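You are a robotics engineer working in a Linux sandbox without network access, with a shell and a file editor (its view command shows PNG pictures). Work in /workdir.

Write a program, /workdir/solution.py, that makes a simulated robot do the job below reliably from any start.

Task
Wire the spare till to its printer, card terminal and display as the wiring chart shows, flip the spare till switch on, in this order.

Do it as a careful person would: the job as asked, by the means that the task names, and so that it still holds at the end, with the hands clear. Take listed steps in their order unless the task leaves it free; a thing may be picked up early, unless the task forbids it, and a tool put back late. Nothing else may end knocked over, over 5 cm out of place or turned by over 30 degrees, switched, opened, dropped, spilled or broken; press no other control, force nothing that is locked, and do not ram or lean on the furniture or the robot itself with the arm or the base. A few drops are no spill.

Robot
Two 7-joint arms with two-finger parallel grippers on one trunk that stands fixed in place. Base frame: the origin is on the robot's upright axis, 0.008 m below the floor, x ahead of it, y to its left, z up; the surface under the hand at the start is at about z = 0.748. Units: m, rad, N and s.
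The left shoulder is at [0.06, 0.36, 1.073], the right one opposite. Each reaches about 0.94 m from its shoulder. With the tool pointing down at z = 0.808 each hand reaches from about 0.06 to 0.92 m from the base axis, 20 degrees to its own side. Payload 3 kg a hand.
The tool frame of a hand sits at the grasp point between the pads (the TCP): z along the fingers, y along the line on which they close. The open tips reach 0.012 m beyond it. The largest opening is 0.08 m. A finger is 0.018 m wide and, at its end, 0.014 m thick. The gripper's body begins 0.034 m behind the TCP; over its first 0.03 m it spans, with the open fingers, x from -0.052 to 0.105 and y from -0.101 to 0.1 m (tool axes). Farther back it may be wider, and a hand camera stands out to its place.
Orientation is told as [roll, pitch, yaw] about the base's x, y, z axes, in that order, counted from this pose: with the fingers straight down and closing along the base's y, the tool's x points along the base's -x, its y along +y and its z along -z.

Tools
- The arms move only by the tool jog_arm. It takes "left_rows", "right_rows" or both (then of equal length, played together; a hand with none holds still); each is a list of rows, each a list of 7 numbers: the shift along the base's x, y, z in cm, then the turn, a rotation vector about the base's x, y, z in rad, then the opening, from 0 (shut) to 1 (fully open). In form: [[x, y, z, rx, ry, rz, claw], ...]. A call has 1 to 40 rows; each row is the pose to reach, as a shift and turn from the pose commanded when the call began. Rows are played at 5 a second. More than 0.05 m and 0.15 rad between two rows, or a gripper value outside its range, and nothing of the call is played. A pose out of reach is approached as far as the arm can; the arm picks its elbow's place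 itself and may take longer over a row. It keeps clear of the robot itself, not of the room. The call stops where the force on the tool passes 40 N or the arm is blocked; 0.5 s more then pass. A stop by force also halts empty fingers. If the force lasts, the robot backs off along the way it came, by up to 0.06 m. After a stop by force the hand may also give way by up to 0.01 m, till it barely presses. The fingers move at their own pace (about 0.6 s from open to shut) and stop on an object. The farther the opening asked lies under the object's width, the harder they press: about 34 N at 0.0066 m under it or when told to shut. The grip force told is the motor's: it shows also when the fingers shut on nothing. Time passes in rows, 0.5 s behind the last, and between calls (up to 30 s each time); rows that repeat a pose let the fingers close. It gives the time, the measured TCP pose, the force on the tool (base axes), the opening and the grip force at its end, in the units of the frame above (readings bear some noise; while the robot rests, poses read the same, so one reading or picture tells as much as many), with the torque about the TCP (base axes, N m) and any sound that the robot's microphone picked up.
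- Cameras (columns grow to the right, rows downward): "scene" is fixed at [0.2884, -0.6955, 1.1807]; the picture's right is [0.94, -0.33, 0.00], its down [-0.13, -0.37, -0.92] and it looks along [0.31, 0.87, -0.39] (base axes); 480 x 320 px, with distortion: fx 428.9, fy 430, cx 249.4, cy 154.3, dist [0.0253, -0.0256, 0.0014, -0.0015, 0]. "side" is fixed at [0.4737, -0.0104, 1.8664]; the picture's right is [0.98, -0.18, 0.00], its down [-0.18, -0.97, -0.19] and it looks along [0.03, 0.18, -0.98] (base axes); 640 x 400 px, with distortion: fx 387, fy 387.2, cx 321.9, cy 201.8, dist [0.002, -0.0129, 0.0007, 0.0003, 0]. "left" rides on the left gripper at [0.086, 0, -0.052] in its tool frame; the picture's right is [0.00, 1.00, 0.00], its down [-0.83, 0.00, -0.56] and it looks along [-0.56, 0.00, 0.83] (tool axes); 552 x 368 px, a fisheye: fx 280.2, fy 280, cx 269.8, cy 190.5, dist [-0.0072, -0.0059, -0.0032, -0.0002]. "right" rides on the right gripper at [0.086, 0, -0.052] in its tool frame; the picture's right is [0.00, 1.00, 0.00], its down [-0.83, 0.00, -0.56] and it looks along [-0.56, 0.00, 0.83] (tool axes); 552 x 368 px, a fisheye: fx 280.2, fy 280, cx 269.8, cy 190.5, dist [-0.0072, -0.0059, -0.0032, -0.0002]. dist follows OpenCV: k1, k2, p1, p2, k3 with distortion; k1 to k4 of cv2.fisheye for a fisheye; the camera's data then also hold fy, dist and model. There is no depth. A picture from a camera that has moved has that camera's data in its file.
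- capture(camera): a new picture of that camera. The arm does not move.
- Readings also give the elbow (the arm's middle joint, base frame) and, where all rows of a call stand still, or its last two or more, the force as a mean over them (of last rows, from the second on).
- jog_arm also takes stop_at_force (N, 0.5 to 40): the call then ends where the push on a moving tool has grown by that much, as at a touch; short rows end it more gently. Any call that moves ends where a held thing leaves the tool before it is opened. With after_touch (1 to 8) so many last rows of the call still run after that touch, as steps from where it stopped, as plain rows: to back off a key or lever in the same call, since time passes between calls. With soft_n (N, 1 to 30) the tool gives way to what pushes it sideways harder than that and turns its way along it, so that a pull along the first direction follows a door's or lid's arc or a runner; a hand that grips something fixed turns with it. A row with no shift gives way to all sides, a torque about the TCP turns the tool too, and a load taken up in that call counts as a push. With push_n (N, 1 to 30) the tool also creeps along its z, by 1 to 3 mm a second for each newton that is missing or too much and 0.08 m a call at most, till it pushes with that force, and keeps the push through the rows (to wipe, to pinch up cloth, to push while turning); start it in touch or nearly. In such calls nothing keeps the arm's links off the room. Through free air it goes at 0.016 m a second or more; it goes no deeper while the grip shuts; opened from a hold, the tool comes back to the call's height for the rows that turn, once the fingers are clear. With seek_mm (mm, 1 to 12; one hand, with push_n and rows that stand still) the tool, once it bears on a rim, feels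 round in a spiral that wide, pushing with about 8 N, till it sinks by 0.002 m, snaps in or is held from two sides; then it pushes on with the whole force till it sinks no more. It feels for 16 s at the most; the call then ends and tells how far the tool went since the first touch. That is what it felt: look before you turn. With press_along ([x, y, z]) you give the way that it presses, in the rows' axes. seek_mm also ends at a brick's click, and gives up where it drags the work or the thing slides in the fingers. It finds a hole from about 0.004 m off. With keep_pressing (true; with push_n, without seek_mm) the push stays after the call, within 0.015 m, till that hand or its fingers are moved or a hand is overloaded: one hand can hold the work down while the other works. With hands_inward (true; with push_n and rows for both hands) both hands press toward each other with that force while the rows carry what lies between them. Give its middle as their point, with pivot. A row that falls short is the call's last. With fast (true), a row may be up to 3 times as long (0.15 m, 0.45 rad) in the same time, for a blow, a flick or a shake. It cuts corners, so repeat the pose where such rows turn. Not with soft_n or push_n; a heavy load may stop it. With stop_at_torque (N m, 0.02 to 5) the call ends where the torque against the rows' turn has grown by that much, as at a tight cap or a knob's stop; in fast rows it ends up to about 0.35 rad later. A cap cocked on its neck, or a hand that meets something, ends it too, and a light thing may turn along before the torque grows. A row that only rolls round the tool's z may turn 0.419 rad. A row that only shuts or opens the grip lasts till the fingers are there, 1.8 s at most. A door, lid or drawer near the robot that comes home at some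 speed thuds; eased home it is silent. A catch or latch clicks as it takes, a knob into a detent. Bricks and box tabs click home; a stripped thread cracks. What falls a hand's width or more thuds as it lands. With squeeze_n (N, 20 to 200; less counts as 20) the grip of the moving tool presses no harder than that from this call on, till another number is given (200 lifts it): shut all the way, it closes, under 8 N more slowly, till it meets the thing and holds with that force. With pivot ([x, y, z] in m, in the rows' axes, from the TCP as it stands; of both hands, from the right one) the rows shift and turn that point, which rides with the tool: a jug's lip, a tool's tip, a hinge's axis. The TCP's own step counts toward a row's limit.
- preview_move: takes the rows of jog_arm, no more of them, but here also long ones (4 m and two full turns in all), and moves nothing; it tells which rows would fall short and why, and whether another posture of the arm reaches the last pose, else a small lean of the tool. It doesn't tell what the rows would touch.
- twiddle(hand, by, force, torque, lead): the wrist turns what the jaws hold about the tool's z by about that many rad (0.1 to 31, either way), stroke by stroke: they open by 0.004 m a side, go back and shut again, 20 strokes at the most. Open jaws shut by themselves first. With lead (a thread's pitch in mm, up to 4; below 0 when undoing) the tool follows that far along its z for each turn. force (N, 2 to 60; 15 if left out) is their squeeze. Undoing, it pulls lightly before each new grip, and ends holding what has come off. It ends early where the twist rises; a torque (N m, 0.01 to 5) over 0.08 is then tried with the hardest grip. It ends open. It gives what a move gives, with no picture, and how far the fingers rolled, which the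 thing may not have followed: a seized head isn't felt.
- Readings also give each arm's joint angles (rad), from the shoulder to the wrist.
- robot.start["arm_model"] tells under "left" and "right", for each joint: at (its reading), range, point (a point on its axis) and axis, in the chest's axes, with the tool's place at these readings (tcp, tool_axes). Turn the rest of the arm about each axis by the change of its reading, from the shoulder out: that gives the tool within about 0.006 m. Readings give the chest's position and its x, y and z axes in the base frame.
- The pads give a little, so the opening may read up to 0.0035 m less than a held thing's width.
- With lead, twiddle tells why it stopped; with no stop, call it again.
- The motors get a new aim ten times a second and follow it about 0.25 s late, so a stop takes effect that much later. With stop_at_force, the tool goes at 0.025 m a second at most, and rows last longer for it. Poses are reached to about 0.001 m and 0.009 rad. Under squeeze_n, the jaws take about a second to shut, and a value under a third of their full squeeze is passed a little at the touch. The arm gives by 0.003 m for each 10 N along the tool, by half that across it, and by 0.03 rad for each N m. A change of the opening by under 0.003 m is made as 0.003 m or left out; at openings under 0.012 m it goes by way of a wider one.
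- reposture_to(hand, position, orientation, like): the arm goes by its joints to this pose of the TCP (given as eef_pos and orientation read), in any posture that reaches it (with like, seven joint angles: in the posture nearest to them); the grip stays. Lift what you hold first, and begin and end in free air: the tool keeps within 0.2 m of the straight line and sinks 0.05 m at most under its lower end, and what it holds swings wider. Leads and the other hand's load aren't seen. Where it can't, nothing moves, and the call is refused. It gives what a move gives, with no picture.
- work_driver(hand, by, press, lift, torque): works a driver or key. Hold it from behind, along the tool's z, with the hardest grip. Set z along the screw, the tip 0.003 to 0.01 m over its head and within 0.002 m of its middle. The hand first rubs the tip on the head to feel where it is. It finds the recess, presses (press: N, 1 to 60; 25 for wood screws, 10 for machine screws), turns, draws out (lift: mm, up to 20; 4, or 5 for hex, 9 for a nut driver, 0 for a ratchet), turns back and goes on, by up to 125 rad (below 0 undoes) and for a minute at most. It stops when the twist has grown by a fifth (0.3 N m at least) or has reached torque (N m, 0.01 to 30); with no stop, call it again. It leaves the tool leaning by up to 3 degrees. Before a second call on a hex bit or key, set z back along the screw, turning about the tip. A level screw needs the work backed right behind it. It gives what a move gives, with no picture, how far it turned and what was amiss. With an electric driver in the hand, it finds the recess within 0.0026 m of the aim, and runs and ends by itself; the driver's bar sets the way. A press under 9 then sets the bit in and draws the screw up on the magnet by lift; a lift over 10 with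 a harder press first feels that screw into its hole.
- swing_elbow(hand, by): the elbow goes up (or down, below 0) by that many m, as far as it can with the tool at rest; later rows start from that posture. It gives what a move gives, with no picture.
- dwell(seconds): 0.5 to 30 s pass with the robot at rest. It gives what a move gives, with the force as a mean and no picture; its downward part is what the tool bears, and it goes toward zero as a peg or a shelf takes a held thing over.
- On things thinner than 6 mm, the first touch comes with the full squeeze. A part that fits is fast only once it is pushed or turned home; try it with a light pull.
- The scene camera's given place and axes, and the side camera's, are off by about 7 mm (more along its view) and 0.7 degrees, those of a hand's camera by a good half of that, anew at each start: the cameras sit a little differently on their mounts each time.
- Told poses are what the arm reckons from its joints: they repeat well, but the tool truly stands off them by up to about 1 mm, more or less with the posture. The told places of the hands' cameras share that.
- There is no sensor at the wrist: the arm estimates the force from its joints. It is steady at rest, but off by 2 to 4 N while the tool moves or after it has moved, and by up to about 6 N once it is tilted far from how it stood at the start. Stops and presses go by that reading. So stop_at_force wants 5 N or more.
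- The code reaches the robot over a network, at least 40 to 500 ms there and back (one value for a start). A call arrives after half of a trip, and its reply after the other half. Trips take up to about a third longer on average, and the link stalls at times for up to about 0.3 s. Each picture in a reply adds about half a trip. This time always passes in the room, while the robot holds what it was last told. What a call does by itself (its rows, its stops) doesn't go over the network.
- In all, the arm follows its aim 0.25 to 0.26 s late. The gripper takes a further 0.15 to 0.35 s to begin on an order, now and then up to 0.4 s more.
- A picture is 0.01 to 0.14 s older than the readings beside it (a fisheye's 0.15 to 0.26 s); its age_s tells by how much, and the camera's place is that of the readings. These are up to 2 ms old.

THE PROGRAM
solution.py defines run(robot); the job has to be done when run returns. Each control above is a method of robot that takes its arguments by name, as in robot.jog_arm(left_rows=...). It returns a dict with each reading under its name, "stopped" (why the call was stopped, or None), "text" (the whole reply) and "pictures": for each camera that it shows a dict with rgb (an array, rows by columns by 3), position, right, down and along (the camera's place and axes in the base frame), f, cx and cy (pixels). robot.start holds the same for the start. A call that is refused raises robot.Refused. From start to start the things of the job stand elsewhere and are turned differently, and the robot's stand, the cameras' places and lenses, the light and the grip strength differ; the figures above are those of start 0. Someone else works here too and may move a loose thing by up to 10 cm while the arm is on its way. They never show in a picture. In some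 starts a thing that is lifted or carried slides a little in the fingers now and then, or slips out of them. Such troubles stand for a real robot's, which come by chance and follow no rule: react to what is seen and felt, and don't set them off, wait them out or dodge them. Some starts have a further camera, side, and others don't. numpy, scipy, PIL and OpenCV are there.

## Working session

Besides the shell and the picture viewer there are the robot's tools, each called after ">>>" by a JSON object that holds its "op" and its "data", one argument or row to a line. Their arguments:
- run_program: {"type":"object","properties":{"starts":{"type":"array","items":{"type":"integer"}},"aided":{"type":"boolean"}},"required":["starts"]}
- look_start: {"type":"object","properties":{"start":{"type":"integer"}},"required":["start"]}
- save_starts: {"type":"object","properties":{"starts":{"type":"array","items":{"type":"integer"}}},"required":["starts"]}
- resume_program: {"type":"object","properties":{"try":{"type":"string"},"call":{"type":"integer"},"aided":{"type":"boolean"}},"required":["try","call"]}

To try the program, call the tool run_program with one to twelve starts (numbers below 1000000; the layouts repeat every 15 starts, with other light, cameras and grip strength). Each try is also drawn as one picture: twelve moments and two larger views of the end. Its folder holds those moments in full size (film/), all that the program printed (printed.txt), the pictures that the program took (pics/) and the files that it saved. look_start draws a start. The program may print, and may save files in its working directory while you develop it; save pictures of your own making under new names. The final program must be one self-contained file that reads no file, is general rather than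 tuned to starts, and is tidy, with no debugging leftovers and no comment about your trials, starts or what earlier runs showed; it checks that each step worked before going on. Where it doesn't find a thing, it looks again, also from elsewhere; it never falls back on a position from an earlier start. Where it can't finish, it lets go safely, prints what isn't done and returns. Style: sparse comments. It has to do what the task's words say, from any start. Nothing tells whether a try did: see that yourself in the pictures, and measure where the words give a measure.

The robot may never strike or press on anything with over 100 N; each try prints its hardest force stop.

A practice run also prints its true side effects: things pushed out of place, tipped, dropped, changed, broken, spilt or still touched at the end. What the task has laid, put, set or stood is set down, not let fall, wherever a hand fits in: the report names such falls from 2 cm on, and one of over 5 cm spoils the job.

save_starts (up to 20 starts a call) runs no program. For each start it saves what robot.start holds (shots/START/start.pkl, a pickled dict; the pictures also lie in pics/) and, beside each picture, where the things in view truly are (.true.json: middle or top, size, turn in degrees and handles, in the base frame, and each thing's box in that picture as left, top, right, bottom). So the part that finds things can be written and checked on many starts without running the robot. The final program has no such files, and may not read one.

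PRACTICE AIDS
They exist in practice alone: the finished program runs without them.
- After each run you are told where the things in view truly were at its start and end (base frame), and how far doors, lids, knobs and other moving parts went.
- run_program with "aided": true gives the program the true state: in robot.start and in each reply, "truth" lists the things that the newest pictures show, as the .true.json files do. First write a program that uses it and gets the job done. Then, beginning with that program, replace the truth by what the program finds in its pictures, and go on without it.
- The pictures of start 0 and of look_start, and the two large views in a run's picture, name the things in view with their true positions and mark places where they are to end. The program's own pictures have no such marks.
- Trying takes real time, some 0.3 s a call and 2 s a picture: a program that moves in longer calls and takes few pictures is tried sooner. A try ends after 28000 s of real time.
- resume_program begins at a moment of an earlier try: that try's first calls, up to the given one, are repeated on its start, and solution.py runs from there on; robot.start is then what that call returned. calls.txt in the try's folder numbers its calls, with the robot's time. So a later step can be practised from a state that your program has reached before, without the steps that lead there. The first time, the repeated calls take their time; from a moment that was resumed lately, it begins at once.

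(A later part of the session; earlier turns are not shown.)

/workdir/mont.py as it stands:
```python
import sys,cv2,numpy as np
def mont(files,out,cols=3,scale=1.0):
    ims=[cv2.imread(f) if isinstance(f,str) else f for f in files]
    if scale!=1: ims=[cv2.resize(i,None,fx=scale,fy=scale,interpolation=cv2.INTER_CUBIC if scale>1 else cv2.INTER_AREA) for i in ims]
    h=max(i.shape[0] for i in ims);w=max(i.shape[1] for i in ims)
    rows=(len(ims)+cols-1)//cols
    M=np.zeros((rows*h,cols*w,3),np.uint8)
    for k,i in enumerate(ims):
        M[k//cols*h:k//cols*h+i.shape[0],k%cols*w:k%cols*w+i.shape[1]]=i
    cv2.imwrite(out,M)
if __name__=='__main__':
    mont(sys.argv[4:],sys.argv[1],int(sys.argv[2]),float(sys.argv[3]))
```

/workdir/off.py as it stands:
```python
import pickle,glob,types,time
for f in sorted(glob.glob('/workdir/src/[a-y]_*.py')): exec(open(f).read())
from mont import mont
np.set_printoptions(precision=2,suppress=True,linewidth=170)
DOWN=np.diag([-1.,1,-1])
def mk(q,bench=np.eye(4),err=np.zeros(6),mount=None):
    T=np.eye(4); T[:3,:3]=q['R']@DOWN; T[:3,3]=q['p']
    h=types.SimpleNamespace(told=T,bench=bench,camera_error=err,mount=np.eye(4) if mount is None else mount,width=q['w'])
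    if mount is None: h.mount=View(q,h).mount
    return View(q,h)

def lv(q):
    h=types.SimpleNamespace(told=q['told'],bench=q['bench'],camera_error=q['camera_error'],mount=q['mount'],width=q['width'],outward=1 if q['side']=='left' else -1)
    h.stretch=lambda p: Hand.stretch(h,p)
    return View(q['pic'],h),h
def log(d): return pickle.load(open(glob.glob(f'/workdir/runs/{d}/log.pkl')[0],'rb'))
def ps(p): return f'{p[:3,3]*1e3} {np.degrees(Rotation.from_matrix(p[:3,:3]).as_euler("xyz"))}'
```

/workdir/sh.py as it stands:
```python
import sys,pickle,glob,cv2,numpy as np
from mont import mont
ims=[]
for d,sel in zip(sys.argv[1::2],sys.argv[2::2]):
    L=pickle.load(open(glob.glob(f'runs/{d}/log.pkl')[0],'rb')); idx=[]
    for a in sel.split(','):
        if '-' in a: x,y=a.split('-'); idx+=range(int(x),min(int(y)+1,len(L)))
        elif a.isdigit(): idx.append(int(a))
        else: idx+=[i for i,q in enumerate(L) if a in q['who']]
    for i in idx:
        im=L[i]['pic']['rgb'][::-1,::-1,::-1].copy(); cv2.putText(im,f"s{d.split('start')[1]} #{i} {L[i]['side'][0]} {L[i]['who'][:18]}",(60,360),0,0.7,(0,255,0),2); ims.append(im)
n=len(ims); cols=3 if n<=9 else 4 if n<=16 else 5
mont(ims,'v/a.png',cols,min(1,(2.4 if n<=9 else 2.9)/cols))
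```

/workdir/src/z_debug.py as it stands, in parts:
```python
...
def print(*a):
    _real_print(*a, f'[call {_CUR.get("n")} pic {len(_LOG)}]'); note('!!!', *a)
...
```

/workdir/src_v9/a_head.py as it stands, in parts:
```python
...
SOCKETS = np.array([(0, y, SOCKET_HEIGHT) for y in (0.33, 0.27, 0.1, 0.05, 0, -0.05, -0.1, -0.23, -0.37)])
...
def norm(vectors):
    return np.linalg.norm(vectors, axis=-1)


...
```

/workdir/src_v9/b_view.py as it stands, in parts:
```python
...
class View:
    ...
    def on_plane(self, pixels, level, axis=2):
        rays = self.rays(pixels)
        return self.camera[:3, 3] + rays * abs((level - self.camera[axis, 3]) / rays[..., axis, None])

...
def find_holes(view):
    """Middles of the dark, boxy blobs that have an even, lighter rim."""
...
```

View /workdir/v/a.png

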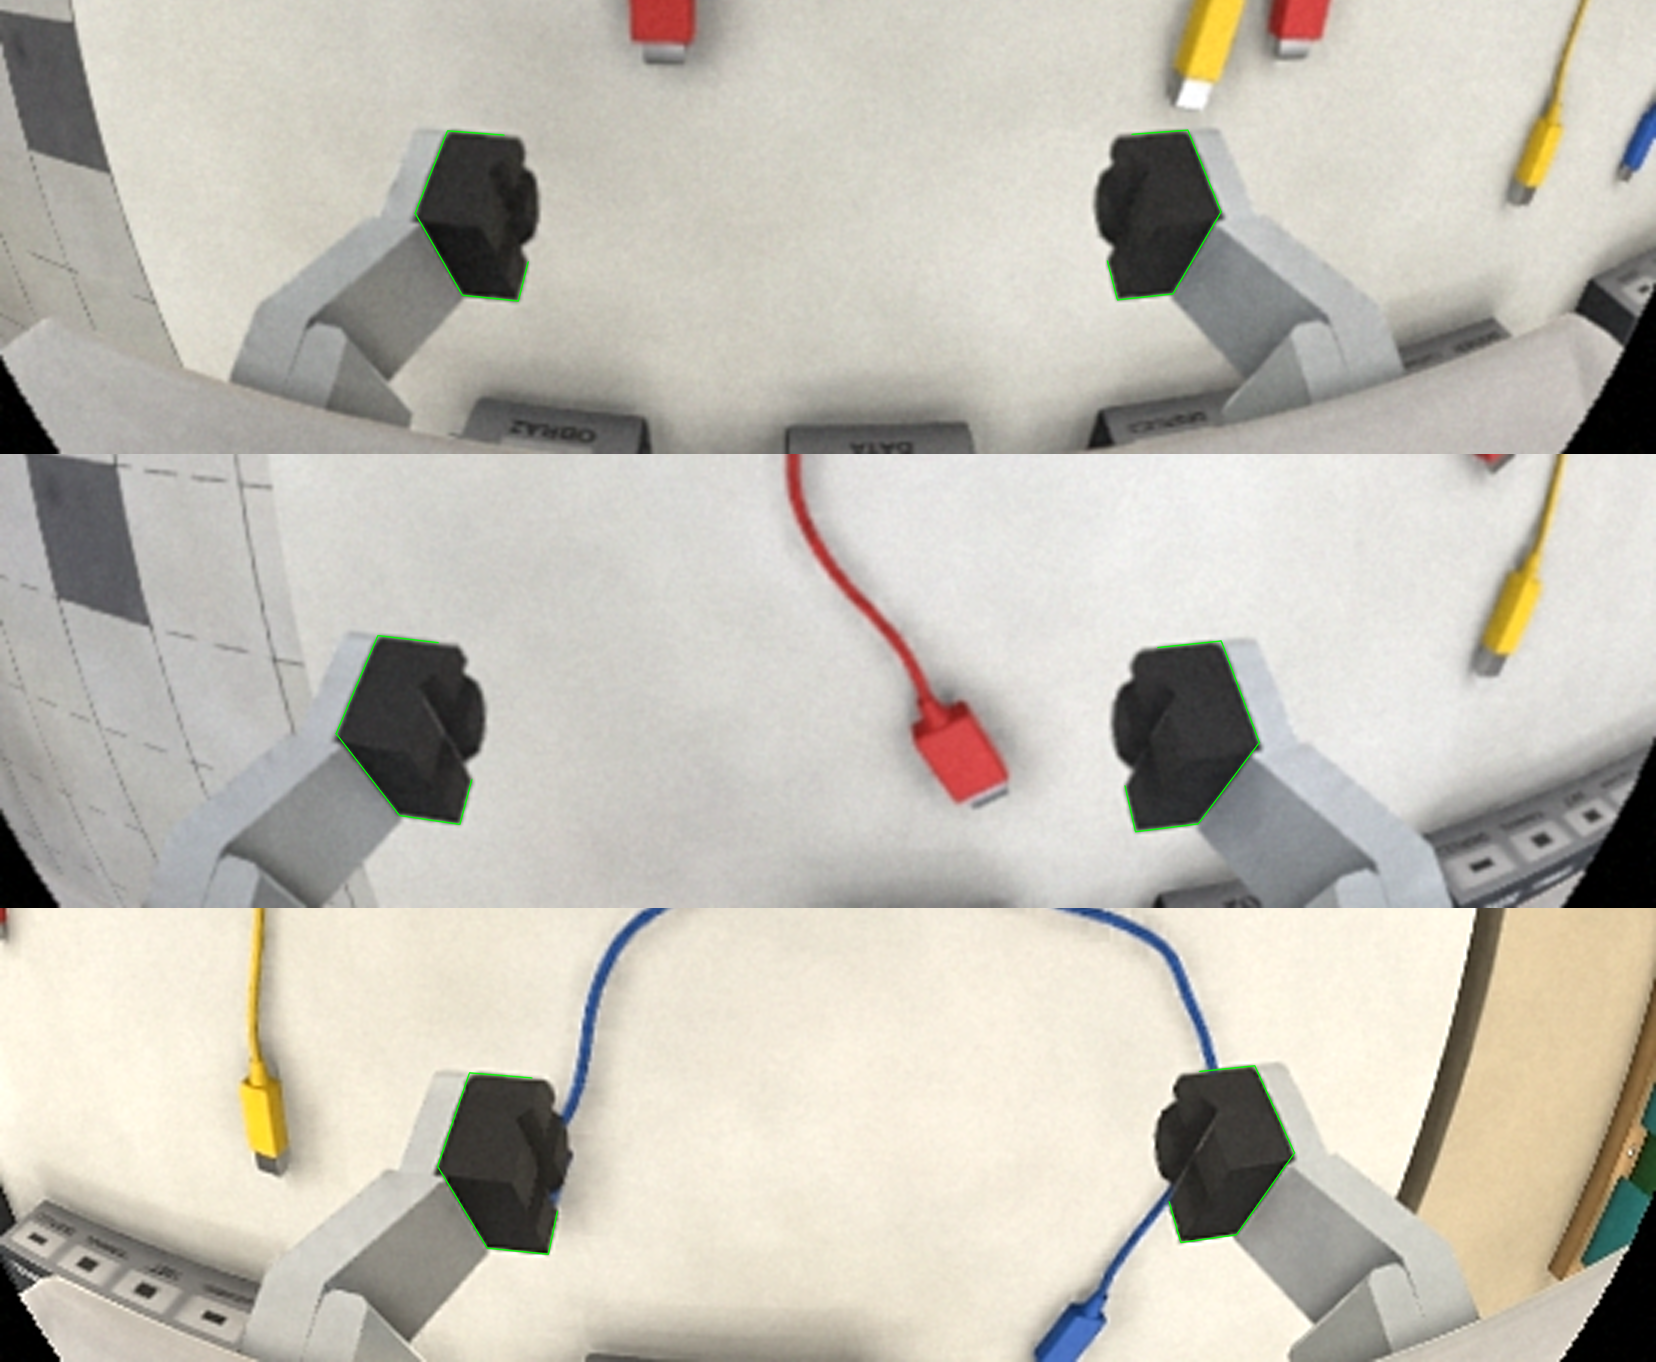

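```bash
cd /workdir; sed -n '232,260p;275,293p;305,330p' runs/010_start9/trace.txt | grep -v match_plug | cut -c1-210; python3 sh.py 010_start9 'check_hold<insert'
```

```text
 152 t256 r travel<look<pick_up [-79.1 -46.8  85.1] [  0.  -14.3 -16.1] e 0.6 w 79.9 f [-1.4 -0.9 -0.8] ['stops so far: 1, the hardest at 40 N']
 153 PIC 44 look<pick_up<connect
    plan_grip cost 0.00 [-4.   0.   8.5] [ -0.  -14.3   0. ] open 29.0
 154 t258 r travel<pick_up<connect [-71.4 -47.5  84.6] [ -0.  -14.3 -16. ] e 0.5 w 29.1 f [-2.4  0.  -0.5] ['stops so far: 1, the hardest at 40 N']
 155 t259 r pick_up<connect<g [-71.3 -47.1  58. ] [ -0.  -14.3 -16. ] e 0.5 w 29.1 f [-1.3 -0.7  1.1] ['stops so far: 1, the hardest at 40 N']
 156 PIC 45 pick_up<connect<g
 157 t261 r feel<pick_up<connect [-71.5 -47.3  16.9] [  0.1 -14.3 -16.1] e 1.9 w 28.9 f [-3.1 -0.6  5.5] ['stops so far: 1, the hardest at 40 N']
 158 t263 r pick_up<connect<g [-71.5 -47.8  16.9] [  0.1 -14.3 -16.1] e - w 14.4 f [-2.7 -1.3  5.6] ['stops so far: 1, the hardest at 40 N']
 159 t264 r pick_up<connect<g [-71.5 -47.7  28. ] [  0.1 -14.3 -16.1] e 0.9 w 14.4 f [-0.8 -0.6 -2.3] ['stops so far: 1, the hardest at 40 N']
 160 PIC 46 check_hold<connect<g
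    fit_plug yellow 1.00 [-1.9  0.2  1.2] [-0.   0.6 -0.1] ERR [-0.3  1.4  1.2] -0 tilt 90
 161 t266 r <genexpr><carry<connect [-71.7 -48.   42.6] [  0.1 -14.3 -16.1] e 0.8 w 14.4 f [-1.5 -0.8 -1.7] ['stops so far: 1, the hardest at 40 N']
 162 t267 r <genexpr><carry<connect [-61.5 -50.   42.5] [  0.2 -15.   -0. ] e 1.1 w 14.4 f [-1.4  0.4 -0.8] ['stops so far: 1, the hardest at 40 N']
 163 t268 r insert<connect<g [-61.9 -50.4  43. ] [  0.1 -15.   -0.1] e - w 14.4 f [-1.4  0.8 -1.1] ['stops so far: 1, the hardest at 40 N']
 164 PIC 47 check_hold<insert<connect
    fit_plug yellow 1.00 [-1.5  0.2  1.1] [-0.1  0.8 -0.2] ERR [-0.3  1.6  1.3] -0 tilt 91
 165 t270 r settle<insert<connect [-37.1 -50.1  42.7] [  0.1 -15.    0.4] e 0.9 w 14.4 f [-2.4  0.6  0.2] ['stops so far: 1, the hardest at 40 N']
 166 t271 r settle<insert<connect [-37.1 -50.   42.9] [  0.1 -15.    0.4] e 0.8 w 14.4 f [-2.5  0.7  0.2] ['stops so far: 1, the hardest at 40 N']
 167 PIC 48 check_hold<insert<connect
    fit_plug yellow 1.00 [-1.8  0.2  1.2] [-0.3  0.6 -0. ] ERR [-0.4  1.5  1.2] 1 tilt 91
 168 t273 r insert<connect<g [-30.7 -50.2  43.2] [  0.1 -14.5   0.3] e 27.5 w 14.4 f [-3.1  0.3  0.6] ['stops so far: 1, the hardest at 40 N', 'stopped in row 9 (right hand): the force on the tool changed by as
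 169 t275 r settle<insert<connect [-35.8 -50.9  43.7] [  0.2 -15.5  -0.2] e 0.8 w 14.4 f [-1.6  0.3 -0.6] ['stops so far: 1, the hardest at 40 N']
 170 t276 r settle<insert<connect [-36.4 -50.5  43.5] [  0.2 -15.5  -0.2] e 0.4 w 14.4 f [-0.9  0.2 -0.6] ['stops so far: 1, the hardest at 40 N']
 171 t282 r insert<connect<g [-16.6 -47.4  46. ] [ -0.1 -11.6   0.1] e - w 14.4 f [-3.1 -0.9 -1.4] ['the right tool went since the first touch: [0.0144, 0.0026, 0.0029]', 'heard: snap', 'stops so far: 1, the ha
 172 t283 r release<connect<g [-16.5 -47.6  45.5] [ -0.1 -11.6   0.1] e - w 27.4 f [-2.5 -0.5 -0.1] ['stops so far: 1, the hardest at 40 N']
 173 t285 r feel<release<connect [-25.8 -47.5  61.1] [ -0.1 -11.6   0.1] e 0.8 w 27.4 f [-1.8 -1.4 -1.3] ['stops so far: 1, the hardest at 40 N']
 174 t287 r feel<release<connect [-65.5 -47.6  85.4] [  0.  -11.6  -0. ] e 0.5 w 27.4 f [-0.1  0.7 -1.6] ['stops so far: 1, the hardest at 40 N']
 182 t299 r feel<pick_up<connect [ -71.2 -229.7   17.1] [  0.2 -14.5  -4.1] e 2.1 w 28.5 f [-2.8  0.1  5.8] ['stops so far: 1, the hardest at 40 N']
 183 t300 r pick_up<connect<g [ -71.5 -229.6   17. ] [  0.2 -14.5  -4.1] e - w 14.4 f [-3.1  0.6  6. ] ['stops so far: 1, the hardest at 40 N']
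 184 t302 r pick_up<connect<g [ -71.4 -229.4   28.2] [  0.2 -14.5  -4.1] e 0.8 w 14.4 f [-1.6 -0.4 -2.6] ['stops so far: 1, the hardest at 40 N']
 185 PIC 52 check_hold<connect<g
    fit_plug yellow 1.00 [-2.3  0.2  1.2] [ 0.   1.  -0.2] ERR [-0.2  1.5  1.5] 1 tilt 90
 186 t303 r <genexpr><carry<connect [ -71.2 -228.8   42.8] [  0.2 -14.5  -4.1] e 0.8 w 14.4 f [-1.5 -0.7 -1.9] ['stops so far: 1, the hardest at 40 N']
 187 t304 r <genexpr><carry<connect [ -61.7 -230.5   42.3] [ -0.3 -15.2  -0. ] e 1.0 w 14.4 f [-2.3  0.4  0.1] ['stops so far: 1, the hardest at 40 N']
 188 t305 r insert<connect<g [ -61.7 -230.6   42.5] [ -0.3 -15.3  -0. ] e - w 14.4 f [-2.2  0.4  0. ] ['stops so far: 1, the hardest at 40 N']
 189 PIC 53 check_hold<insert<connect
    fit_plug yellow 1.00 [-2.2  0.2  1.2] [ 0.1  1.1 -0.2] ERR [-0.2  1.5  1.7] 1 tilt 91
 190 t307 r settle<insert<connect [ -36.3 -230.1   43.1] [  0.1 -15.4   0.3] e 0.4 w 14.4 f [-3.1 -0.5  0.1] ['stops so far: 1, the hardest at 40 N']
 191 PIC 54 check_hold<insert<connect
    fit_plug yellow 1.00 [-2.7  0.2  1.4] [-0.   1.1 -0.2] ERR [-0.5  1.6  1.7] 0 tilt 91
 192 t310 r insert<connect<g [ -29.7 -230.    42.7] [  0.2 -14.9   0.2] e 27.3 w 14.4 f [-6.9 -1.   1.2] ['stops so far: 1, the hardest at 40 N', 'stopped in row 9 (right hand): the force on the tool changed by
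 193 t311 r settle<insert<connect [ -35.1 -230.4   43.7] [ -0.2 -15.6   0.4] e 0.7 w 14.4 f [-0.6 -0.9 -1. ] ['stops so far: 1, the hardest at 40 N']
 194 t312 r settle<insert<connect [ -35.1 -230.5   43.6] [ -0.3 -15.6   0.4] e 0.7 w 14.4 f [-0.6 -1.  -1. ] ['stops so far: 1, the hardest at 40 N']
 195 t318 r insert<connect<g [ -15.6 -227.6   45.7] [  0.3 -13.    0.2] e - w 14.4 f [-4.2  1.  -0.6] ['the right tool went since the first touch: [0.0142, 0.0024, 0.0028]', 'heard: snap', 'stops so far: 1, the
 196 t320 r release<connect<g [ -15.7 -227.6   45.7] [  0.3 -13.    0.2] e - w 27.4 f [-2.7  0.  -1.1] ['stops so far: 1, the hardest at 40 N']
 197 t321 r feel<release<connect [ -25.7 -227.8   61.4] [  0.3 -13.    0.1] e 0.4 w 27.4 f [-0.8 -0.3 -2.1] ['stops so far: 1, the hardest at 40 N']
 203 t331 r travel<pick_up<connect [-197.7 -309.6   85.1] [  0.  -14.5   0.3] e 0.3 w 35.1 f [-1.8 -0.6  0.4] ['stops so far: 1, the hardest at 40 N']
 204 t332 r pick_up<connect<g [-198.1 -309.9   58.3] [  0.  -14.5   0.2] e 0.4 w 35.1 f [-1.8  0.   1.2] ['stops so far: 1, the hardest at 40 N']
 205 PIC 57 pick_up<connect<g
 206 t335 r feel<pick_up<connect [-198.6 -309.4   16.8] [  0.  -14.4  -0.2] e 1.9 w 35.1 f [-2.3  0.2 -0.5] ['stops so far: 2, the hardest at 40 N', 'stopped in row 9 (right hand): the force on the tool passed 
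 207 t336 r feel<pick_up<connect [-198.4 -309.5   16.6] [  0.2 -14.4  -0.1] e 1.6 w 35.3 f [-5.7  0.8  5.5] ['stops so far: 2, the hardest at 40 N']
 208 t337 r pick_up<connect<g [-198.2 -310.1   16.7] [  0.3 -14.3  -0.2] e - w 20.2 f [-4.5  0.3  5.6] ['stops so far: 2, the hardest at 40 N']
 209 t339 r pick_up<connect<g [-198.  -309.7   27.4] [  0.2 -14.4  -0.1] e 1.4 w 20.4 f [-1.   0.1 -2.3] ['stops so far: 2, the hardest at 40 N']
 210 PIC 58 check_hold<connect<g
    fit_plug red 1.00 [-1.5  0.1  1.2] [-0.   0.5  0.1] ERR [0.4 2.5 1.3] 0 tilt 90
 211 t340 r <genexpr><carry<connect [-198.  -309.8   42.9] [  0.2 -14.4  -0.1] e 1.0 w 20.4 f [-1.5 -0.2 -2.6] ['stops so far: 2, the hardest at 40 N']
 212 t347 r <genexpr><carry<connect [ -58.8 -370.1   43.3] [ -0.1 -14.7  -0. ] e 0.6 w 20.4 f [-2.8  0.4 -0.1] ['stops so far: 2, the hardest at 40 N']
 213 t348 r insert<connect<g [ -58.8 -369.8   43.4] [ -0.1 -14.7  -0. ] e - w 20.4 f [-2.8  0.4 -0.1] ['stops so far: 2, the hardest at 40 N']
 214 PIC 59 check_hold<insert<connect
    fit_plug red 1.00 [-1.5  0.1  1.2] [-0.   0.3  0.3] ERR [0.9 2.3 1. ] 0 tilt 90
 215 t350 r settle<insert<connect [ -32.6 -370.5   43.3] [ -0.1 -14.7  -0. ] e 0.7 w 20.4 f [-3.   0.7 -0.3] ['stops so far: 2, the hardest at 40 N']
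 216 t351 r settle<insert<connect [ -32.5 -370.4   44.2] [ -0.1 -14.7  -0.5] e 0.5 w 20.4 f [-3.1  0.7 -0.6] ['stops so far: 2, the hardest at 40 N']
 217 PIC 60 check_hold<insert<connect
    fit_plug red 1.00 [-1.9  0.1  1.4] [ 0.2 -0.1  0.4] ERR [-0.2  2.2  1.3] -0 tilt 91
 218 t352 r settle<insert<connect [ -31.9 -369.5   44.1] [ -0.2 -14.3  -0.6] e 0.7 w 20.4 f [-2.1  0.1 -0.6] ['stops so far: 2, the hardest at 40 N']
 219 t353 r settle<insert<connect [ -32.6 -370.5   43.9] [ -0.2 -14.2  -0.6] e 0.7 w 20.4 f [-1.8  0.3 -0.4] ['stops so far: 2, the hardest at 40 N']
 220 t356 r insert<connect<g [ -26.  -370.4   43.1] [ -0.1 -13.7  -0.3] e 22.8 w 20.4 f [-4.5  0.2  0.4] ['stops so far: 2, the hardest at 40 N', 'stopped in row 9 (right hand): the force on the tool changed by
 221 t357 r settle<insert<connect [ -32.1 -370.    43.9] [ -0.3 -15.   -0.3] e 0.2 w 20.4 f [-1.6 -0.7 -1.2] ['stops so far: 2, the hardest at 40 N']
 222 t363 r insert<connect<g [ -16.9 -367.8   46.1] [  0.1 -12.5  -0. ] e - w 20.2 f [-3.4  0.7 -1.5] ['the right tool went since the first touch: [0.0092, 0.0023, 0.0024]', 'heard: snap', 'stops so far: 2, the
 223 t365 r release<connect<g [ -16.9 -367.5   45.2] [  0.1 -12.5  -0. ] e - w 33.2 f [-2.4  0.5 -0.1] ['stops so far: 2, the hardest at 40 N']
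 224 t366 r feel<release<connect [ -26.6 -367.3   61. ] [  0.1 -12.6  -0. ] e 0.4 w 33.2 f [-0.5 -0.2 -1. ] ['stops so far: 2, the hardest at 40 N']
```

View /workdir/v/a.png

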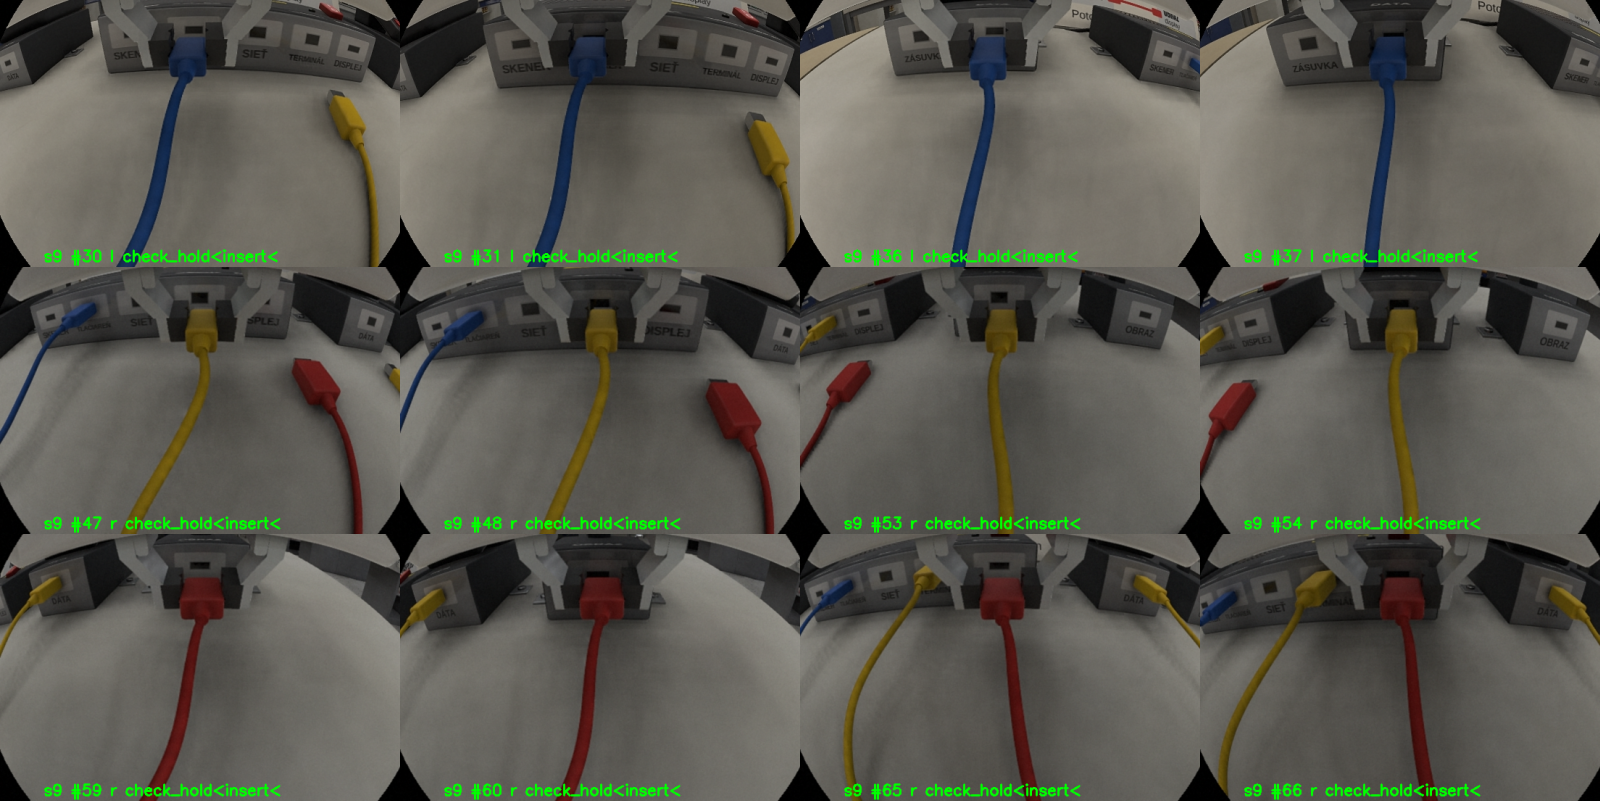

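```bash
cd /workdir; cat > t10.py <<'E'
from off import *
import sys
d,side=sys.argv[1:3]
for i,q in enumerate(log(d)):
    if q['side']!=side: continue
    last=[p for p in log(d) if p['side']==side][-1] if 'last' not in globals() else last
    q=dict(q,bench=last['bench'],camera_error=last['camera_error'],mount=last['mount'])
    v,h=lv(q); H=find_holes(v)
    if not len(H): continue
    P=v.on_plane(H,0,axis=0); dist,k=cKDTree(SOCKETS).query(P); ok=(dist<0.008)&(norm(P-v.camera[:3,3])<0.2)
    if ok.any(): print(i,q['who'][:22],ps(v.hand),'age',q['pic'].get('age_s'),' '.join(f'{SOCKETS[j][1]:.2f}:{(p-SOCKETS[j])[1:]*1e3}' for p,j in zip(P[ok],k[ok])))
E
python3 t10.py 010_start9 right | cut -c1-250;echo; python3 t10.py 010_start9 left | cut -c1-250; sed -n 1,24p runs/010_start9/trace.txt | cut -c1-200
```

```text
4 look<survey<<lambda> [-55.42 -41.47  84.73] [-0.14 -0.03 -0.11] age 0.221 0.00:[0.68 0.23] -0.05:[0.53 0.35]
5 look<survey<<lambda> [-55.39 -41.87  79.75] [  0.34 -25.8   -0.45] age 0.241 0.05:[-0.19 -0.08] -0.05:[-0.18  0.05] 0.00:[-0.16 -0.04] -0.10:[-0.15  0.07]
6 look<survey<<lambda> [ -55.76 -232.05   79.54] [  0.28 -25.85   0.07] age 0.238 -0.23:[0.21 0.06]
7 look<survey<<lambda> [ -55.98 -351.87   79.83] [  0.16 -25.85   0.07] age 0.235 -0.37:[ 0.07 -0.41]
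44 look<pick_up<connect [-79.39 -47.16  85.05] [ -0.03 -14.29 -16.06] age 0.236 -0.05:[2.4  2.42]
45 pick_up<connect<g [-71.45 -47.28  58.2 ] [ -0.02 -14.32 -16.03] age 0.236 0.00:[2.07 3.43]
46 check_hold<connect<g [-71.31 -48.01  28.03] [  0.11 -14.34 -16.06] age 0.223 0.00:[2.16 3.08] -0.05:[2.19 2.89] -0.10:[2.3  2.58]
51 pick_up<connect<g [ -71.04 -229.67   58.56] [ -0.   -14.53  -4.  ] age 0.24 -0.23:[2.71 3.27]
52 check_hold<connect<g [ -71.33 -229.78   28.37] [  0.18 -14.54  -4.04] age 0.224 -0.23:[2.07 2.97]
54 check_hold<insert<conn [ -36.38 -230.36   43.31] [  0.13 -15.45   0.35] age 0.244 -0.37:[3.52 2.92] -0.10:[1.08 4.33]
59 check_hold<insert<conn [ -58.84 -369.96   43.38] [ -0.03 -14.72   0.  ] age 0.241 -0.37:[2.15 3.21]
62 look<pick_up<connect [ -83.01 -120.04   85.13] [ -0.12 -14.1  -11.99] age 0.245 -0.10:[2.64 2.49]
64 check_hold<connect<g [ -74.61 -119.68   27.79] [  0.24 -14.2   -8.11] age 0.242 -0.10:[2.51 2.54]
65 check_hold<insert<conn [ -58.47 -100.07   43.26] [ -0.25 -14.83  -0.39] age 0.249 0.00:[2.13 3.49] -0.10:[2.31 3.  ]
66 check_hold<insert<conn [ -31.86 -100.47   43.27] [ -0.3  -14.83  -0.37] age 0.222 0.00:[2.25 3.47]
69 look<wiring_holds<do [-24.81 -50.21  85.07] [ -0.01 -14.25  -0.03] age 0.246 0.00:[2.47 3.27]
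71 look<wiring_holds<do [ -25.01 -100.34   84.49] [ -0.03 -14.26  -0.03] age 0.243 0.00:[2.11 3.31]

10 look<survey<<lambda> [-94.68  70.01  85.19] [  0.01 -17.28 -28.36] age 0.185 0.10:[0.26 0.06]
11 look<survey<<lambda> [-95.14  -9.67  84.8 ] [  0.07 -17.05  28.79] age 0.196 -0.10:[ 0.07 -0.11] -0.05:[-0.02 -0.12]
12 look<survey<<lambda> [-55.03  39.76  84.97] [-0.33 -0.07  0.06] age 0.192 0.00:[-0.15  0.16] 0.05:[-0.2   0.13]
13 look<survey<<lambda> [-54.64  39.49  80.47] [  0.22 -25.75   0.12] age 0.192 -0.05:[0.01 0.08] 0.00:[0.06 0.05] 0.10:[ 0.04 -0.1 ] 0.05:[ 0.06 -0.03]
14 look<survey<<lambda> [-55.6  289.94  80.24] [  0.26 -25.79   0.12] age 0.189 0.33:[-0.15  0.05] 0.27:[-0.01  0.01]
25 pick_up<shift<g [-17.91 446.09  58.26] [ -0.08 -14.13 -19.98] age 0.184 0.33:[0.16 0.24]
30 check_hold<insert<conn [-61.15  49.74  44.93] [ -0.13 -14.58  -0.16] age 0.205 -0.05:[-0.3  -0.22]
31 check_hold<insert<conn [-34.16  50.51  45.14] [  0.04 -14.95   0.33] age 0.175 -0.10:[-0.03  0.25] -0.05:[0.17 0.17] 0.00:[ 0.29 -0.11]
33 look<pick_up<connect [-74.73 368.46  84.61] [  0.11 -14.15  32.18] age 0.195 0.27:[ 0.07 -0.25] 0.33:[-0.09 -0.21]
34 pick_up<connect<g [-70.03 371.89  58.39] [ -0.11 -14.32  28.01] age 0.179 0.27:[0.37 0.2 ] 0.33:[0.21 0.2 ]
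35 check_hold<connect<g [-70.24 372.3   27.19] [ -0.1  -14.32  28.  ] age 0.185 0.27:[0.35 0.23] 0.33:[0.15 0.15]
37 check_hold<insert<conn [-33.62 270.42  45.69] [  0.3  -10.65  -0.08] age 0.206 0.33:[-0.37 -0.29]
67 look<wiring_holds<do [-25.1  270.14  84.4 ] [  0.11 -14.33   0.57] age 0.2 0.33:[-0.08 -0.4 ]
68 look<wiring_holds<do [-24.87  49.89  85.1 ] [  0.01 -14.33   0.26] age 0.183 0.00:[-0.11 -0.34] 0.10:[-0.18 -0.59]
 1 t3 l travel<park<use [ 419.6  460.3 1099.8] [ 0.  -0.1  0.1] e 0.5 w 80.0 f [1.  0.  0.2] 
 2 t5 r travel<look<survey [ 540.  -300.   909.4] [ 0.1 23.   0.2] e 0.6 w 80.0 f [ 0.3  1.5 -1.2] 
 3 PIC 0 look<survey<<lambda>
 4 t8 r travel<look<survey [ 599.9 -120.1  900.2] [ -0.  -22.9   0.1] e 0.2 w 80.0 f [-2.5 -0.5  0.8] 
 5 PIC 1 look<survey<<lambda>
    guess_bench 7.9
 6 t10 r travel<look<survey [-95.6  -9.6  84.8] [  0.  -17.  -28.7] e 0.8 w 80.0 f [-1.8 -1.5  1.1] 
 7 PIC 2 look<survey<<lambda>
 8 t13 r travel<look<survey [-94.8 -90.2  85.4] [  0.1 -17.   28.5] e 0.5 w 80.0 f [-1.   0.  -0.5] 
 9 PIC 3 look<survey<<lambda>
 10 t15 r travel<look<survey [-55.1 -40.   84.8] [-0.2  0.  -0.1] e 0.2 w 80.0 f [-0.9 -0.7  0. ] 
 11 PIC 4 look<survey<<lambda>
 12 t17 r travel<look<survey [-54.9 -40.1  80.2] [  0.3 -25.8  -0.5] e 0.2 w 80.0 f [-1.1 -1.1 -0.8] 
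 13 PIC 5 look<survey<<lambda>
 14 t19 r travel<look<survey [ -55.2 -230.2   79.8] [  0.3 -25.8   0.1] e 0.3 w 80.0 f [-2.  -0.3  1. ] 
 15 PIC 6 look<survey<<lambda>
 16 t21 r travel<look<survey [ -55.3 -350.    79.9] [  0.2 -25.8   0.1] e 0.4 w 80.0 f [-1.8  0.4 -0.6] 
 17 PIC 7 look<survey<<lambda>
    calibrate [759.6 -40.8 728.4] [ 0.   0.  -0.9] [-2.   3.1 -8.2  0.1  1.7  0.4]
 18 t24 r travel<park<use [-333.1 -424.2  371.7] [-0.2 -0.1  1. ] e 0.4 w 80.0 f [ 0.1  0.9 -0.7] 
 19 t27 l travel<look<survey [540.1 299.8 909.7] [ 0.1 22.9  0.1] e 0.4 w 80.0 f [ 1.3  0.  -0.7] 
 20 PIC 8 look<survey<<lambda>
 21 t30 l travel<look<survey [600.5 119.8 899.6] [  0.3 -22.8  -0.1] e 0.7 w 80.0 f [-0.7  0.6  0.1] 
 22 PIC 9 look<survey<<lambda>
```

```bash
cd /workdir; head -c 1500 runs/010_start9/calls.txt; ls runs/010_start9/pics | head -5; cat > t11.py <<'E'
from off import *
import sys
from multiprocessing import Pool
def one(a):
    d,side=a; L=log(d); out=[]
    for i,q in enumerate(L):
        if q['side']!=side or 'survey' in q['who'] or 'locate' in q['who']: continue
        v,h=lv(q); H=find_holes(v)
        if not len(H): continue
        P=v.on_plane(H,0,axis=0); dist,k=cKDTree(SOCKETS).query(P); ok=(dist<0.008)&(norm(P-v.camera[:3,3])<0.2)&(abs(P[:,1]-v.camera[1,3])<0.07)
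        for p,j in zip(P[ok],k[ok]): out.append((i,q['who'][:16],SOCKETS[j][1],*(p-SOCKETS[j])[1:]*1e3))
    return d,side,out
with Pool(8) as p:
    for d,side,out in p.map(one,[(d.split('/')[1],s) for d in sorted(glob.glob(f'runs/{sys.argv[1]}*')) for s in('right','left')]):
        if not out: continue
        e=np.array([o[3:] for o in out]); m=np.median(e,0)
        print(d,side,len(e),'med',m,'sd',e.std(0),'out',[(o[0],o[1],o[2],round(o[3],1),round(o[4],1)) for o in out if norm(o[3:]-m)>1.0])
E
nproc; python3 t11.py 010 | sed 's/np.float64//g' | cut -c1-330
```

```text
1 3.0 s jog_arm
2 5.2 s jog_arm
3 5.2 s capture
4 7.9 s jog_arm
5 7.9 s capture
6 10.0 s jog_arm
7 10.1 s capture
8 12.9 s jog_arm
9 13.0 s capture
10 15.1 s jog_arm
11 15.1 s capture
12 17.0 s jog_arm
13 17.1 s capture
14 19.2 s jog_arm
15 19.3 s capture
16 20.9 s jog_arm
17 21.0 s capture
18 24.4 s jog_arm
19 26.9 s jog_arm
20 27.0 s capture
21 29.6 s jog_arm
22 29.6 s capture
23 31.7 s jog_arm
24 31.8 s capture
25 34.6 s jog_arm
26 34.7 s capture
27 36.8 s jog_arm
28 36.8 s capture
29 38.7 s jog_arm
30 38.7 s capture
31 41.2 s jog_arm
32 41.3 s capture
33 44.6 s jog_arm
34 44.7 s capture
35 49.7 s jog_arm
36 53.4 s jog_arm
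37 53.5 s capture
38 55.3 s jog_arm
39 55.4 s capture
40 57.0 s jog_arm
41 57.1 s capture
42 58.9 s jog_arm
43 60.1 s jog_arm
44 60.2 s capture
45 62.8 s jog_arm
46 64.6 s jog_arm
47 65.9 s jog_arm
48 67.1 s jog_arm
49 74.1 s jog_arm
50 75.8 s jog_arm
51 77.4 s jog_arm
52 79.8 s jog_arm
53 82.1 s jog_arm
54 82.2 s capture
55 85.8 s jog_arm
56 85.9 s capture
57 87.9 s jog_arm
58 89.0 s jog_arm
59 89.1 s capture
60 91.7 s jog_arm
61 93.3 s jog_arm
62 94.7 s jog_arm
63 95.7 s jog_arm
64 102.6 s jog_arm
65 104.2 s jog_arm
66 105.6 s jog_arm
67 108.0 s jog_arm
68 110.2 s jog_arm
69 110.2 s capture
70 113.9 s jog_arm
71 117.1 s jog_arm
72 117.2 s capture
73 118.9 s jog_arm
74 120.1 s jog_arm
75 120.1 s capture
76 122.7 s jog_arm
77 124.3 s jog_arm
78 125.5 s jog_arm
79 126.6 s jog_arm
80 128.6 s jog_arm
81 132.1 s jog_arm
82 133.4 s jog_arm
83 135.0 s jog_arm
000_left.json
000_left.png
000_right.json
000_right.png
000_scene.json
2
010_start10 right 9 med [ 0.   -0.05] sd [0.1  0.32] out []
010_start10 left 24 med [0.11 0.05] sd [1.03 0.18] out [(50, 'check_hold<conne', (-0.1), (5.2), (0.7))]
010_start11 right 13 med [-0.05 -0.08] sd [0.5  0.21] out [(52, 'check_hold<conne', (-0.05), (-1.8), (0.6))]
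010_start11 left 11 med [-0.21  0.08] sd [0.2  0.12] out []
010_start13 right 6 med [-0.15  0.02] sd [0.27 0.17] out []
010_start13 left 23 med [ 0.08 -0.07] sd [0.57 0.14] out [(31, 'check_hold<inser', (0.1), (2.7), (-0.3))]
010_start14 right 4 med [0.19 0.15] sd [0.27 0.21] out []
010_start14 left 13 med [0.26 0.23] sd [0.6  0.28] out [(19, 'check_hold<inser', (0.1), (2.2), (-0.2))]
010_start15 right 2 med [-0.26  0.23] sd [0.04 0.05] out []
010_start15 left 18 med [-0.14 -0.07] sd [0.26 0.12] out []
010_start2 right 12 med [0.08 0.09] sd [0.1  0.29] out []
010_start2 left 23 med [ 0.16 -0.03] sd [0.17 0.16] out []
010_start3 right 19 med [-0.19  0.21] sd [0.24 0.17] out []
010_start3 left 16 med [-0.05  0.12] sd [0.16 0.15] out []
010_start4 right 3 med [-0.06  0.24] sd [0.05 0.3 ] out []
010_start4 left 15 med [0.06 0.08] sd [0.28 0.19] out []
010_start5 right 16 med [-0.14  0.12] sd [0.2  0.28] out []
010_start5 left 14 med [-0.16 -0.  ] sd [0.21 0.21] out []
010_start6 right 6 med [-0.06  0.08] sd [0.17 0.06] out []
010_start6 left 16 med [0.03 0.14] sd [0.2  0.13] out []
010_start8 right 9 med [0.21 0.04] sd [0.12 0.28] out []
010_start8 left 25 med [-0.02 -0.01] sd [0.92 0.21] out [(61, 'check_hold<inser', (-0.1), (-4.6), (-0.4))]
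010_start9 right 11 med [2.31 3.  ] sd [0.22 0.33] out []
010_start9 left 11 med [ 0.07 -0.21] sd [0.23 0.27] out []
```

```bash
cd /workdir; sed -n 36,70p runs/010_start9/trace.txt | cut -c1-200; python3 - <<'E'
from off import *
L=log('010_start9')
for i,q in enumerate(L):
    if q['side']=='right' and (i<24 or i in(44,45)):
        v,h=lv(q); print(i,q['call'],ps(v.mount), [ (t['name'],t['centre']) for t in q['truth'] if 'switch' in t['name']], q['pic']['f'],q['pic']['cx'])
E
```

```text
    calibrate [761.3 -40.5 731.1] [ 0.   0.  -0.8] [-6.7 -1.1  0.6 -1.4 -3.1 -2.1]
 33 t45 l travel<look<locate [-240.1  -70.2  250. ] [ 0.  -0.1  0. ] e 0.3 w 80.0 f [ 0.2 -0.3  0.8] 
 34 PIC 15 look<locate<in_the_way
    match_plug yellow 0.80 [-111.6  104.     6.5] [ 0.  0. -8.] ERR [-0.2 -1.2  0.6] 0 tilt 90
    match_plug yellow 0.85 [-184.8 -120.6    6.5] [  0.   0. -12.] ERR [ 0.4 -0.7  0.6] -1 tilt 90
    match_plug blue 0.74 [-98.6 228.9   5.5] [  0.   0. -20.] ERR [ 0.9 -0.7  0.6] 1 tilt 90
    match_plug blue 0.59 [-15.3 440.9   5.5] [  0.   0. -20.] ERR [ 1.4 -4.   0.6] 1 tilt 90
    match_plug red 0.82 [-198.2 -313.4    6. ] [ 0.  0. -4.] ERR [ 0.2 -2.   1.1] -4 tilt 90
    match_plug red 0.84 [-198.9  -80.8    6. ] [0. 0. 0.] ERR [-0.1 -0.4  1.1] 2 tilt 90
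===== s:Y2>-230 {'yellow': ['[-111.6  104.     6.5] [ 0.  0. -8.]', '[-184.8 -120.6    6.5] [  0.   0. -12.]'], 'blue': ['[-15.3 440.9   5.5] [  0.   0. -20.]', '[-98.6 228.9   5.5] [  0.   0. -20.]']
 35 t50 l travel<park<use [-348.6  495.3  368.3] [-0.2  0.2  0.8] e 0.7 w 80.0 f [0.2 0.2 1.3] 
 36 t53 r travel<look<pick_up [-194.6 -118.8   84.7] [ -0.2 -14.4 -12. ] e 0.4 w 80.0 f [-0.7 -0.1  0.2] 
 37 PIC 16 look<pick_up<shift
    match_plug yellow 0.91 [-181.5 -118.9    6.5] [  0.   0. -12.] ERR [ 1.5  1.2 -2.1] -1 tilt 90
    plan_grip cost 0.09 [-4.  -0.   8.5] [ -0.  -14.3   0. ] open 22.0
 38 t55 r travel<look<pick_up [-221.1 -161.5   85.4] [ -0.2 -14.5 -12. ] e 0.4 w 80.0 f [-0.3  0.1 -0.4] 
 39 PIC 17 look<pick_up<shift
 40 t57 r travel<look<pick_up [-161.1  -71.7   85. ] [ -0.2 -14.4 -12. ] e 0.4 w 80.0 f [-2.   1.  -0.6] 
 41 PIC 18 look<pick_up<shift
    plan_grip cost 0.09 [-4.  -0.   8.5] [ -0.  -14.3   0. ] open 22.0
 42 t59 r travel<pick_up<shift [-185.7 -118.2   85.1] [  0.  -14.5 -11.8] e 0.3 w 22.0 f [-1.  -0.1 -0.3] 
 43 t60 r pick_up<shift<g [-185.7 -118.4   57.8] [  0.  -14.5 -11.9] e 0.5 w 22.0 f [-1.8  0.5  1.4] 
 44 PIC 19 pick_up<shift<g
    match_plug yellow 0.93 [-178.9 -119.     6.5] [  0.   0. -12.] ERR [ 4.1  1.6 -2.1] -1 tilt 90
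 45 t63 r feel<pick_up<shift [-185.  -118.5   17. ] [  0.2 -14.1 -12.1] e 2.1 w 22.0 f [-2.6 -1.3  4.7] 
 46 t65 r pick_up<shift<g [-185. -119.   17.] [  0.1 -14.  -12.1] e - w 14.4 f [-3.1 -0.8  4.8] 
 47 t66 r pick_up<shift<g [-185.2 -118.5   28.2] [  0.1 -14.1 -12.1] e 0.9 w 14.4 f [-1.2  0.4 -1.3] 
    free_spot [ -70. -230.    0.] [0. 0. 0.]
 48 t67 r <genexpr><carry<lay_down [-185.5 -118.3   35.8] [  0.2 -14.1 -12.1] e 0.4 w 14.4 f [-2.2  0.  -1.6] 
 49 t74 r <genexpr><carry<lay_down [ -71.6 -230.1   33.2] [ -0.2 -14.6  -0. ] e 0.9 w 14.4 f [-2.2  0.8  0.4] 
 50 t76 r feel<let_go<lay_down [ -71.5 -229.5   17.4] [ -0.2 -14.6  -0. ] e 2.4 w 14.4 f [-2.3 -0.4  1.2] ['stopped in row 4 (right hand): the force on the tool changed by as much as was asked; the co
 51 t77 r let_go<lay_down<shift [ -71.5 -229.4   17.4] [ -0.1 -14.6  -0. ] e - w 28.4 f [-1.8 -0.3  0.6] 
 52 t80 r let_go<lay_down<shift [ -71.  -229.6  104.7] [ -0.2 -14.5  -0. ] e 0.6 w 28.4 f [-2.1  0.6 -1.3] 
 53 t82 r travel<look<locate [-239.5  -70.5  249.8] [ 0.1 -0.2 -0.1] e 0.7 w 79.5 f [-0.1 -0.5 -0.9] 
 54 PIC 20 look<locate<in_the_way
0 3 [-87.04   0.84  51.08] [145.83   0.01  89.99] [('spare till switch', [0.814, -0.141, 0.793])] 280.2 269.8
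1 5 [-86.97   0.6   51.1 ] [145.8   -0.09  90.1 ] [('spare till switch', [0.814, -0.141, 0.793])] 280.2 269.8
2 7 [-86.93   0.72  51.08] [145.77   0.04  89.98] [('spare till switch', [0.814, -0.141, 0.793])] 280.2 269.8
3 9 [-87.05   0.41  51.32] [145.86   0.02  90.  ] [('spare till switch', [0.814, -0.141, 0.793])] 280.2 269.8
4 11 [-87.03   0.88  51.3 ] [145.8   -0.02  90.01] [('spare till switch', [0.814, -0.141, 0.793])] 280.2 269.8
5 13 [-87.23   0.44  51.02] [145.82  -0.08  90.06] [('spare till switch', [0.814, -0.141, 0.793])] 280.2 269.8
6 15 [-87.08   0.45  51.06] [145.77  -0.02  90.06] [('spare till switch', [0.814, -0.141, 0.793])] 280.2 269.8
7 17 [-86.9    0.45  51.19] [145.77  -0.02  90.06] [('spare till switch', [0.814, -0.141, 0.793])] 280.2 269.8
16 37 [-87.24   0.38  50.97] [145.8    0.02  90.03] [('spare till switch', [0.814, -0.141, 0.793])] 280.2 269.8
17 39 [-87.13   0.58  51.35] [145.88   0.02  90.  ] [('spare till switch', [0.814, -0.141, 0.793])] 280.2 269.8
18 41 [-87.12   0.72  50.94] [145.77   0.05  90.03] [('spare till switch', [0.814, -0.141, 0.793])] 280.2 269.8
19 44 [-86.97   0.65  51.41] [145.8    0.02  90.08] [('spare till switch', [0.814, -0.141, 0.793])] 280.2 269.8
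20 54 [-87.37   0.81  51.06] [145.8   -0.02  89.93] [('spare till switch', [0.814, -0.141, 0.793])] 280.2 269.8
21 56 [-87.19   0.62  51.38] [145.83   0.01  90.05] [('spare till switch', [0.814, -0.141, 0.793])] 280.2 269.8
22 59 [-87.19   0.53  51.57] [145.78  -0.01  90.04] [('spare till switch', [0.814, -0.141, 0.793])] 280.2 269.8
23 69 [-86.72   0.63  51.23] [145.84  -0.01  90.  ] [('spare till switch', [0.814, -0.141, 0.793])] 280.2 269.8
44 153 [-87.22   0.38  51.17] [145.87   0.03  90.04] [('spare till switch', [0.814, -0.141, 0.793])] 280.2 269.8
45 156 [-87.1    0.7   51.35] [145.83   0.04  89.96] [('spare till switch', [0.814, -0.141, 0.793])] 280.2 269.8
```

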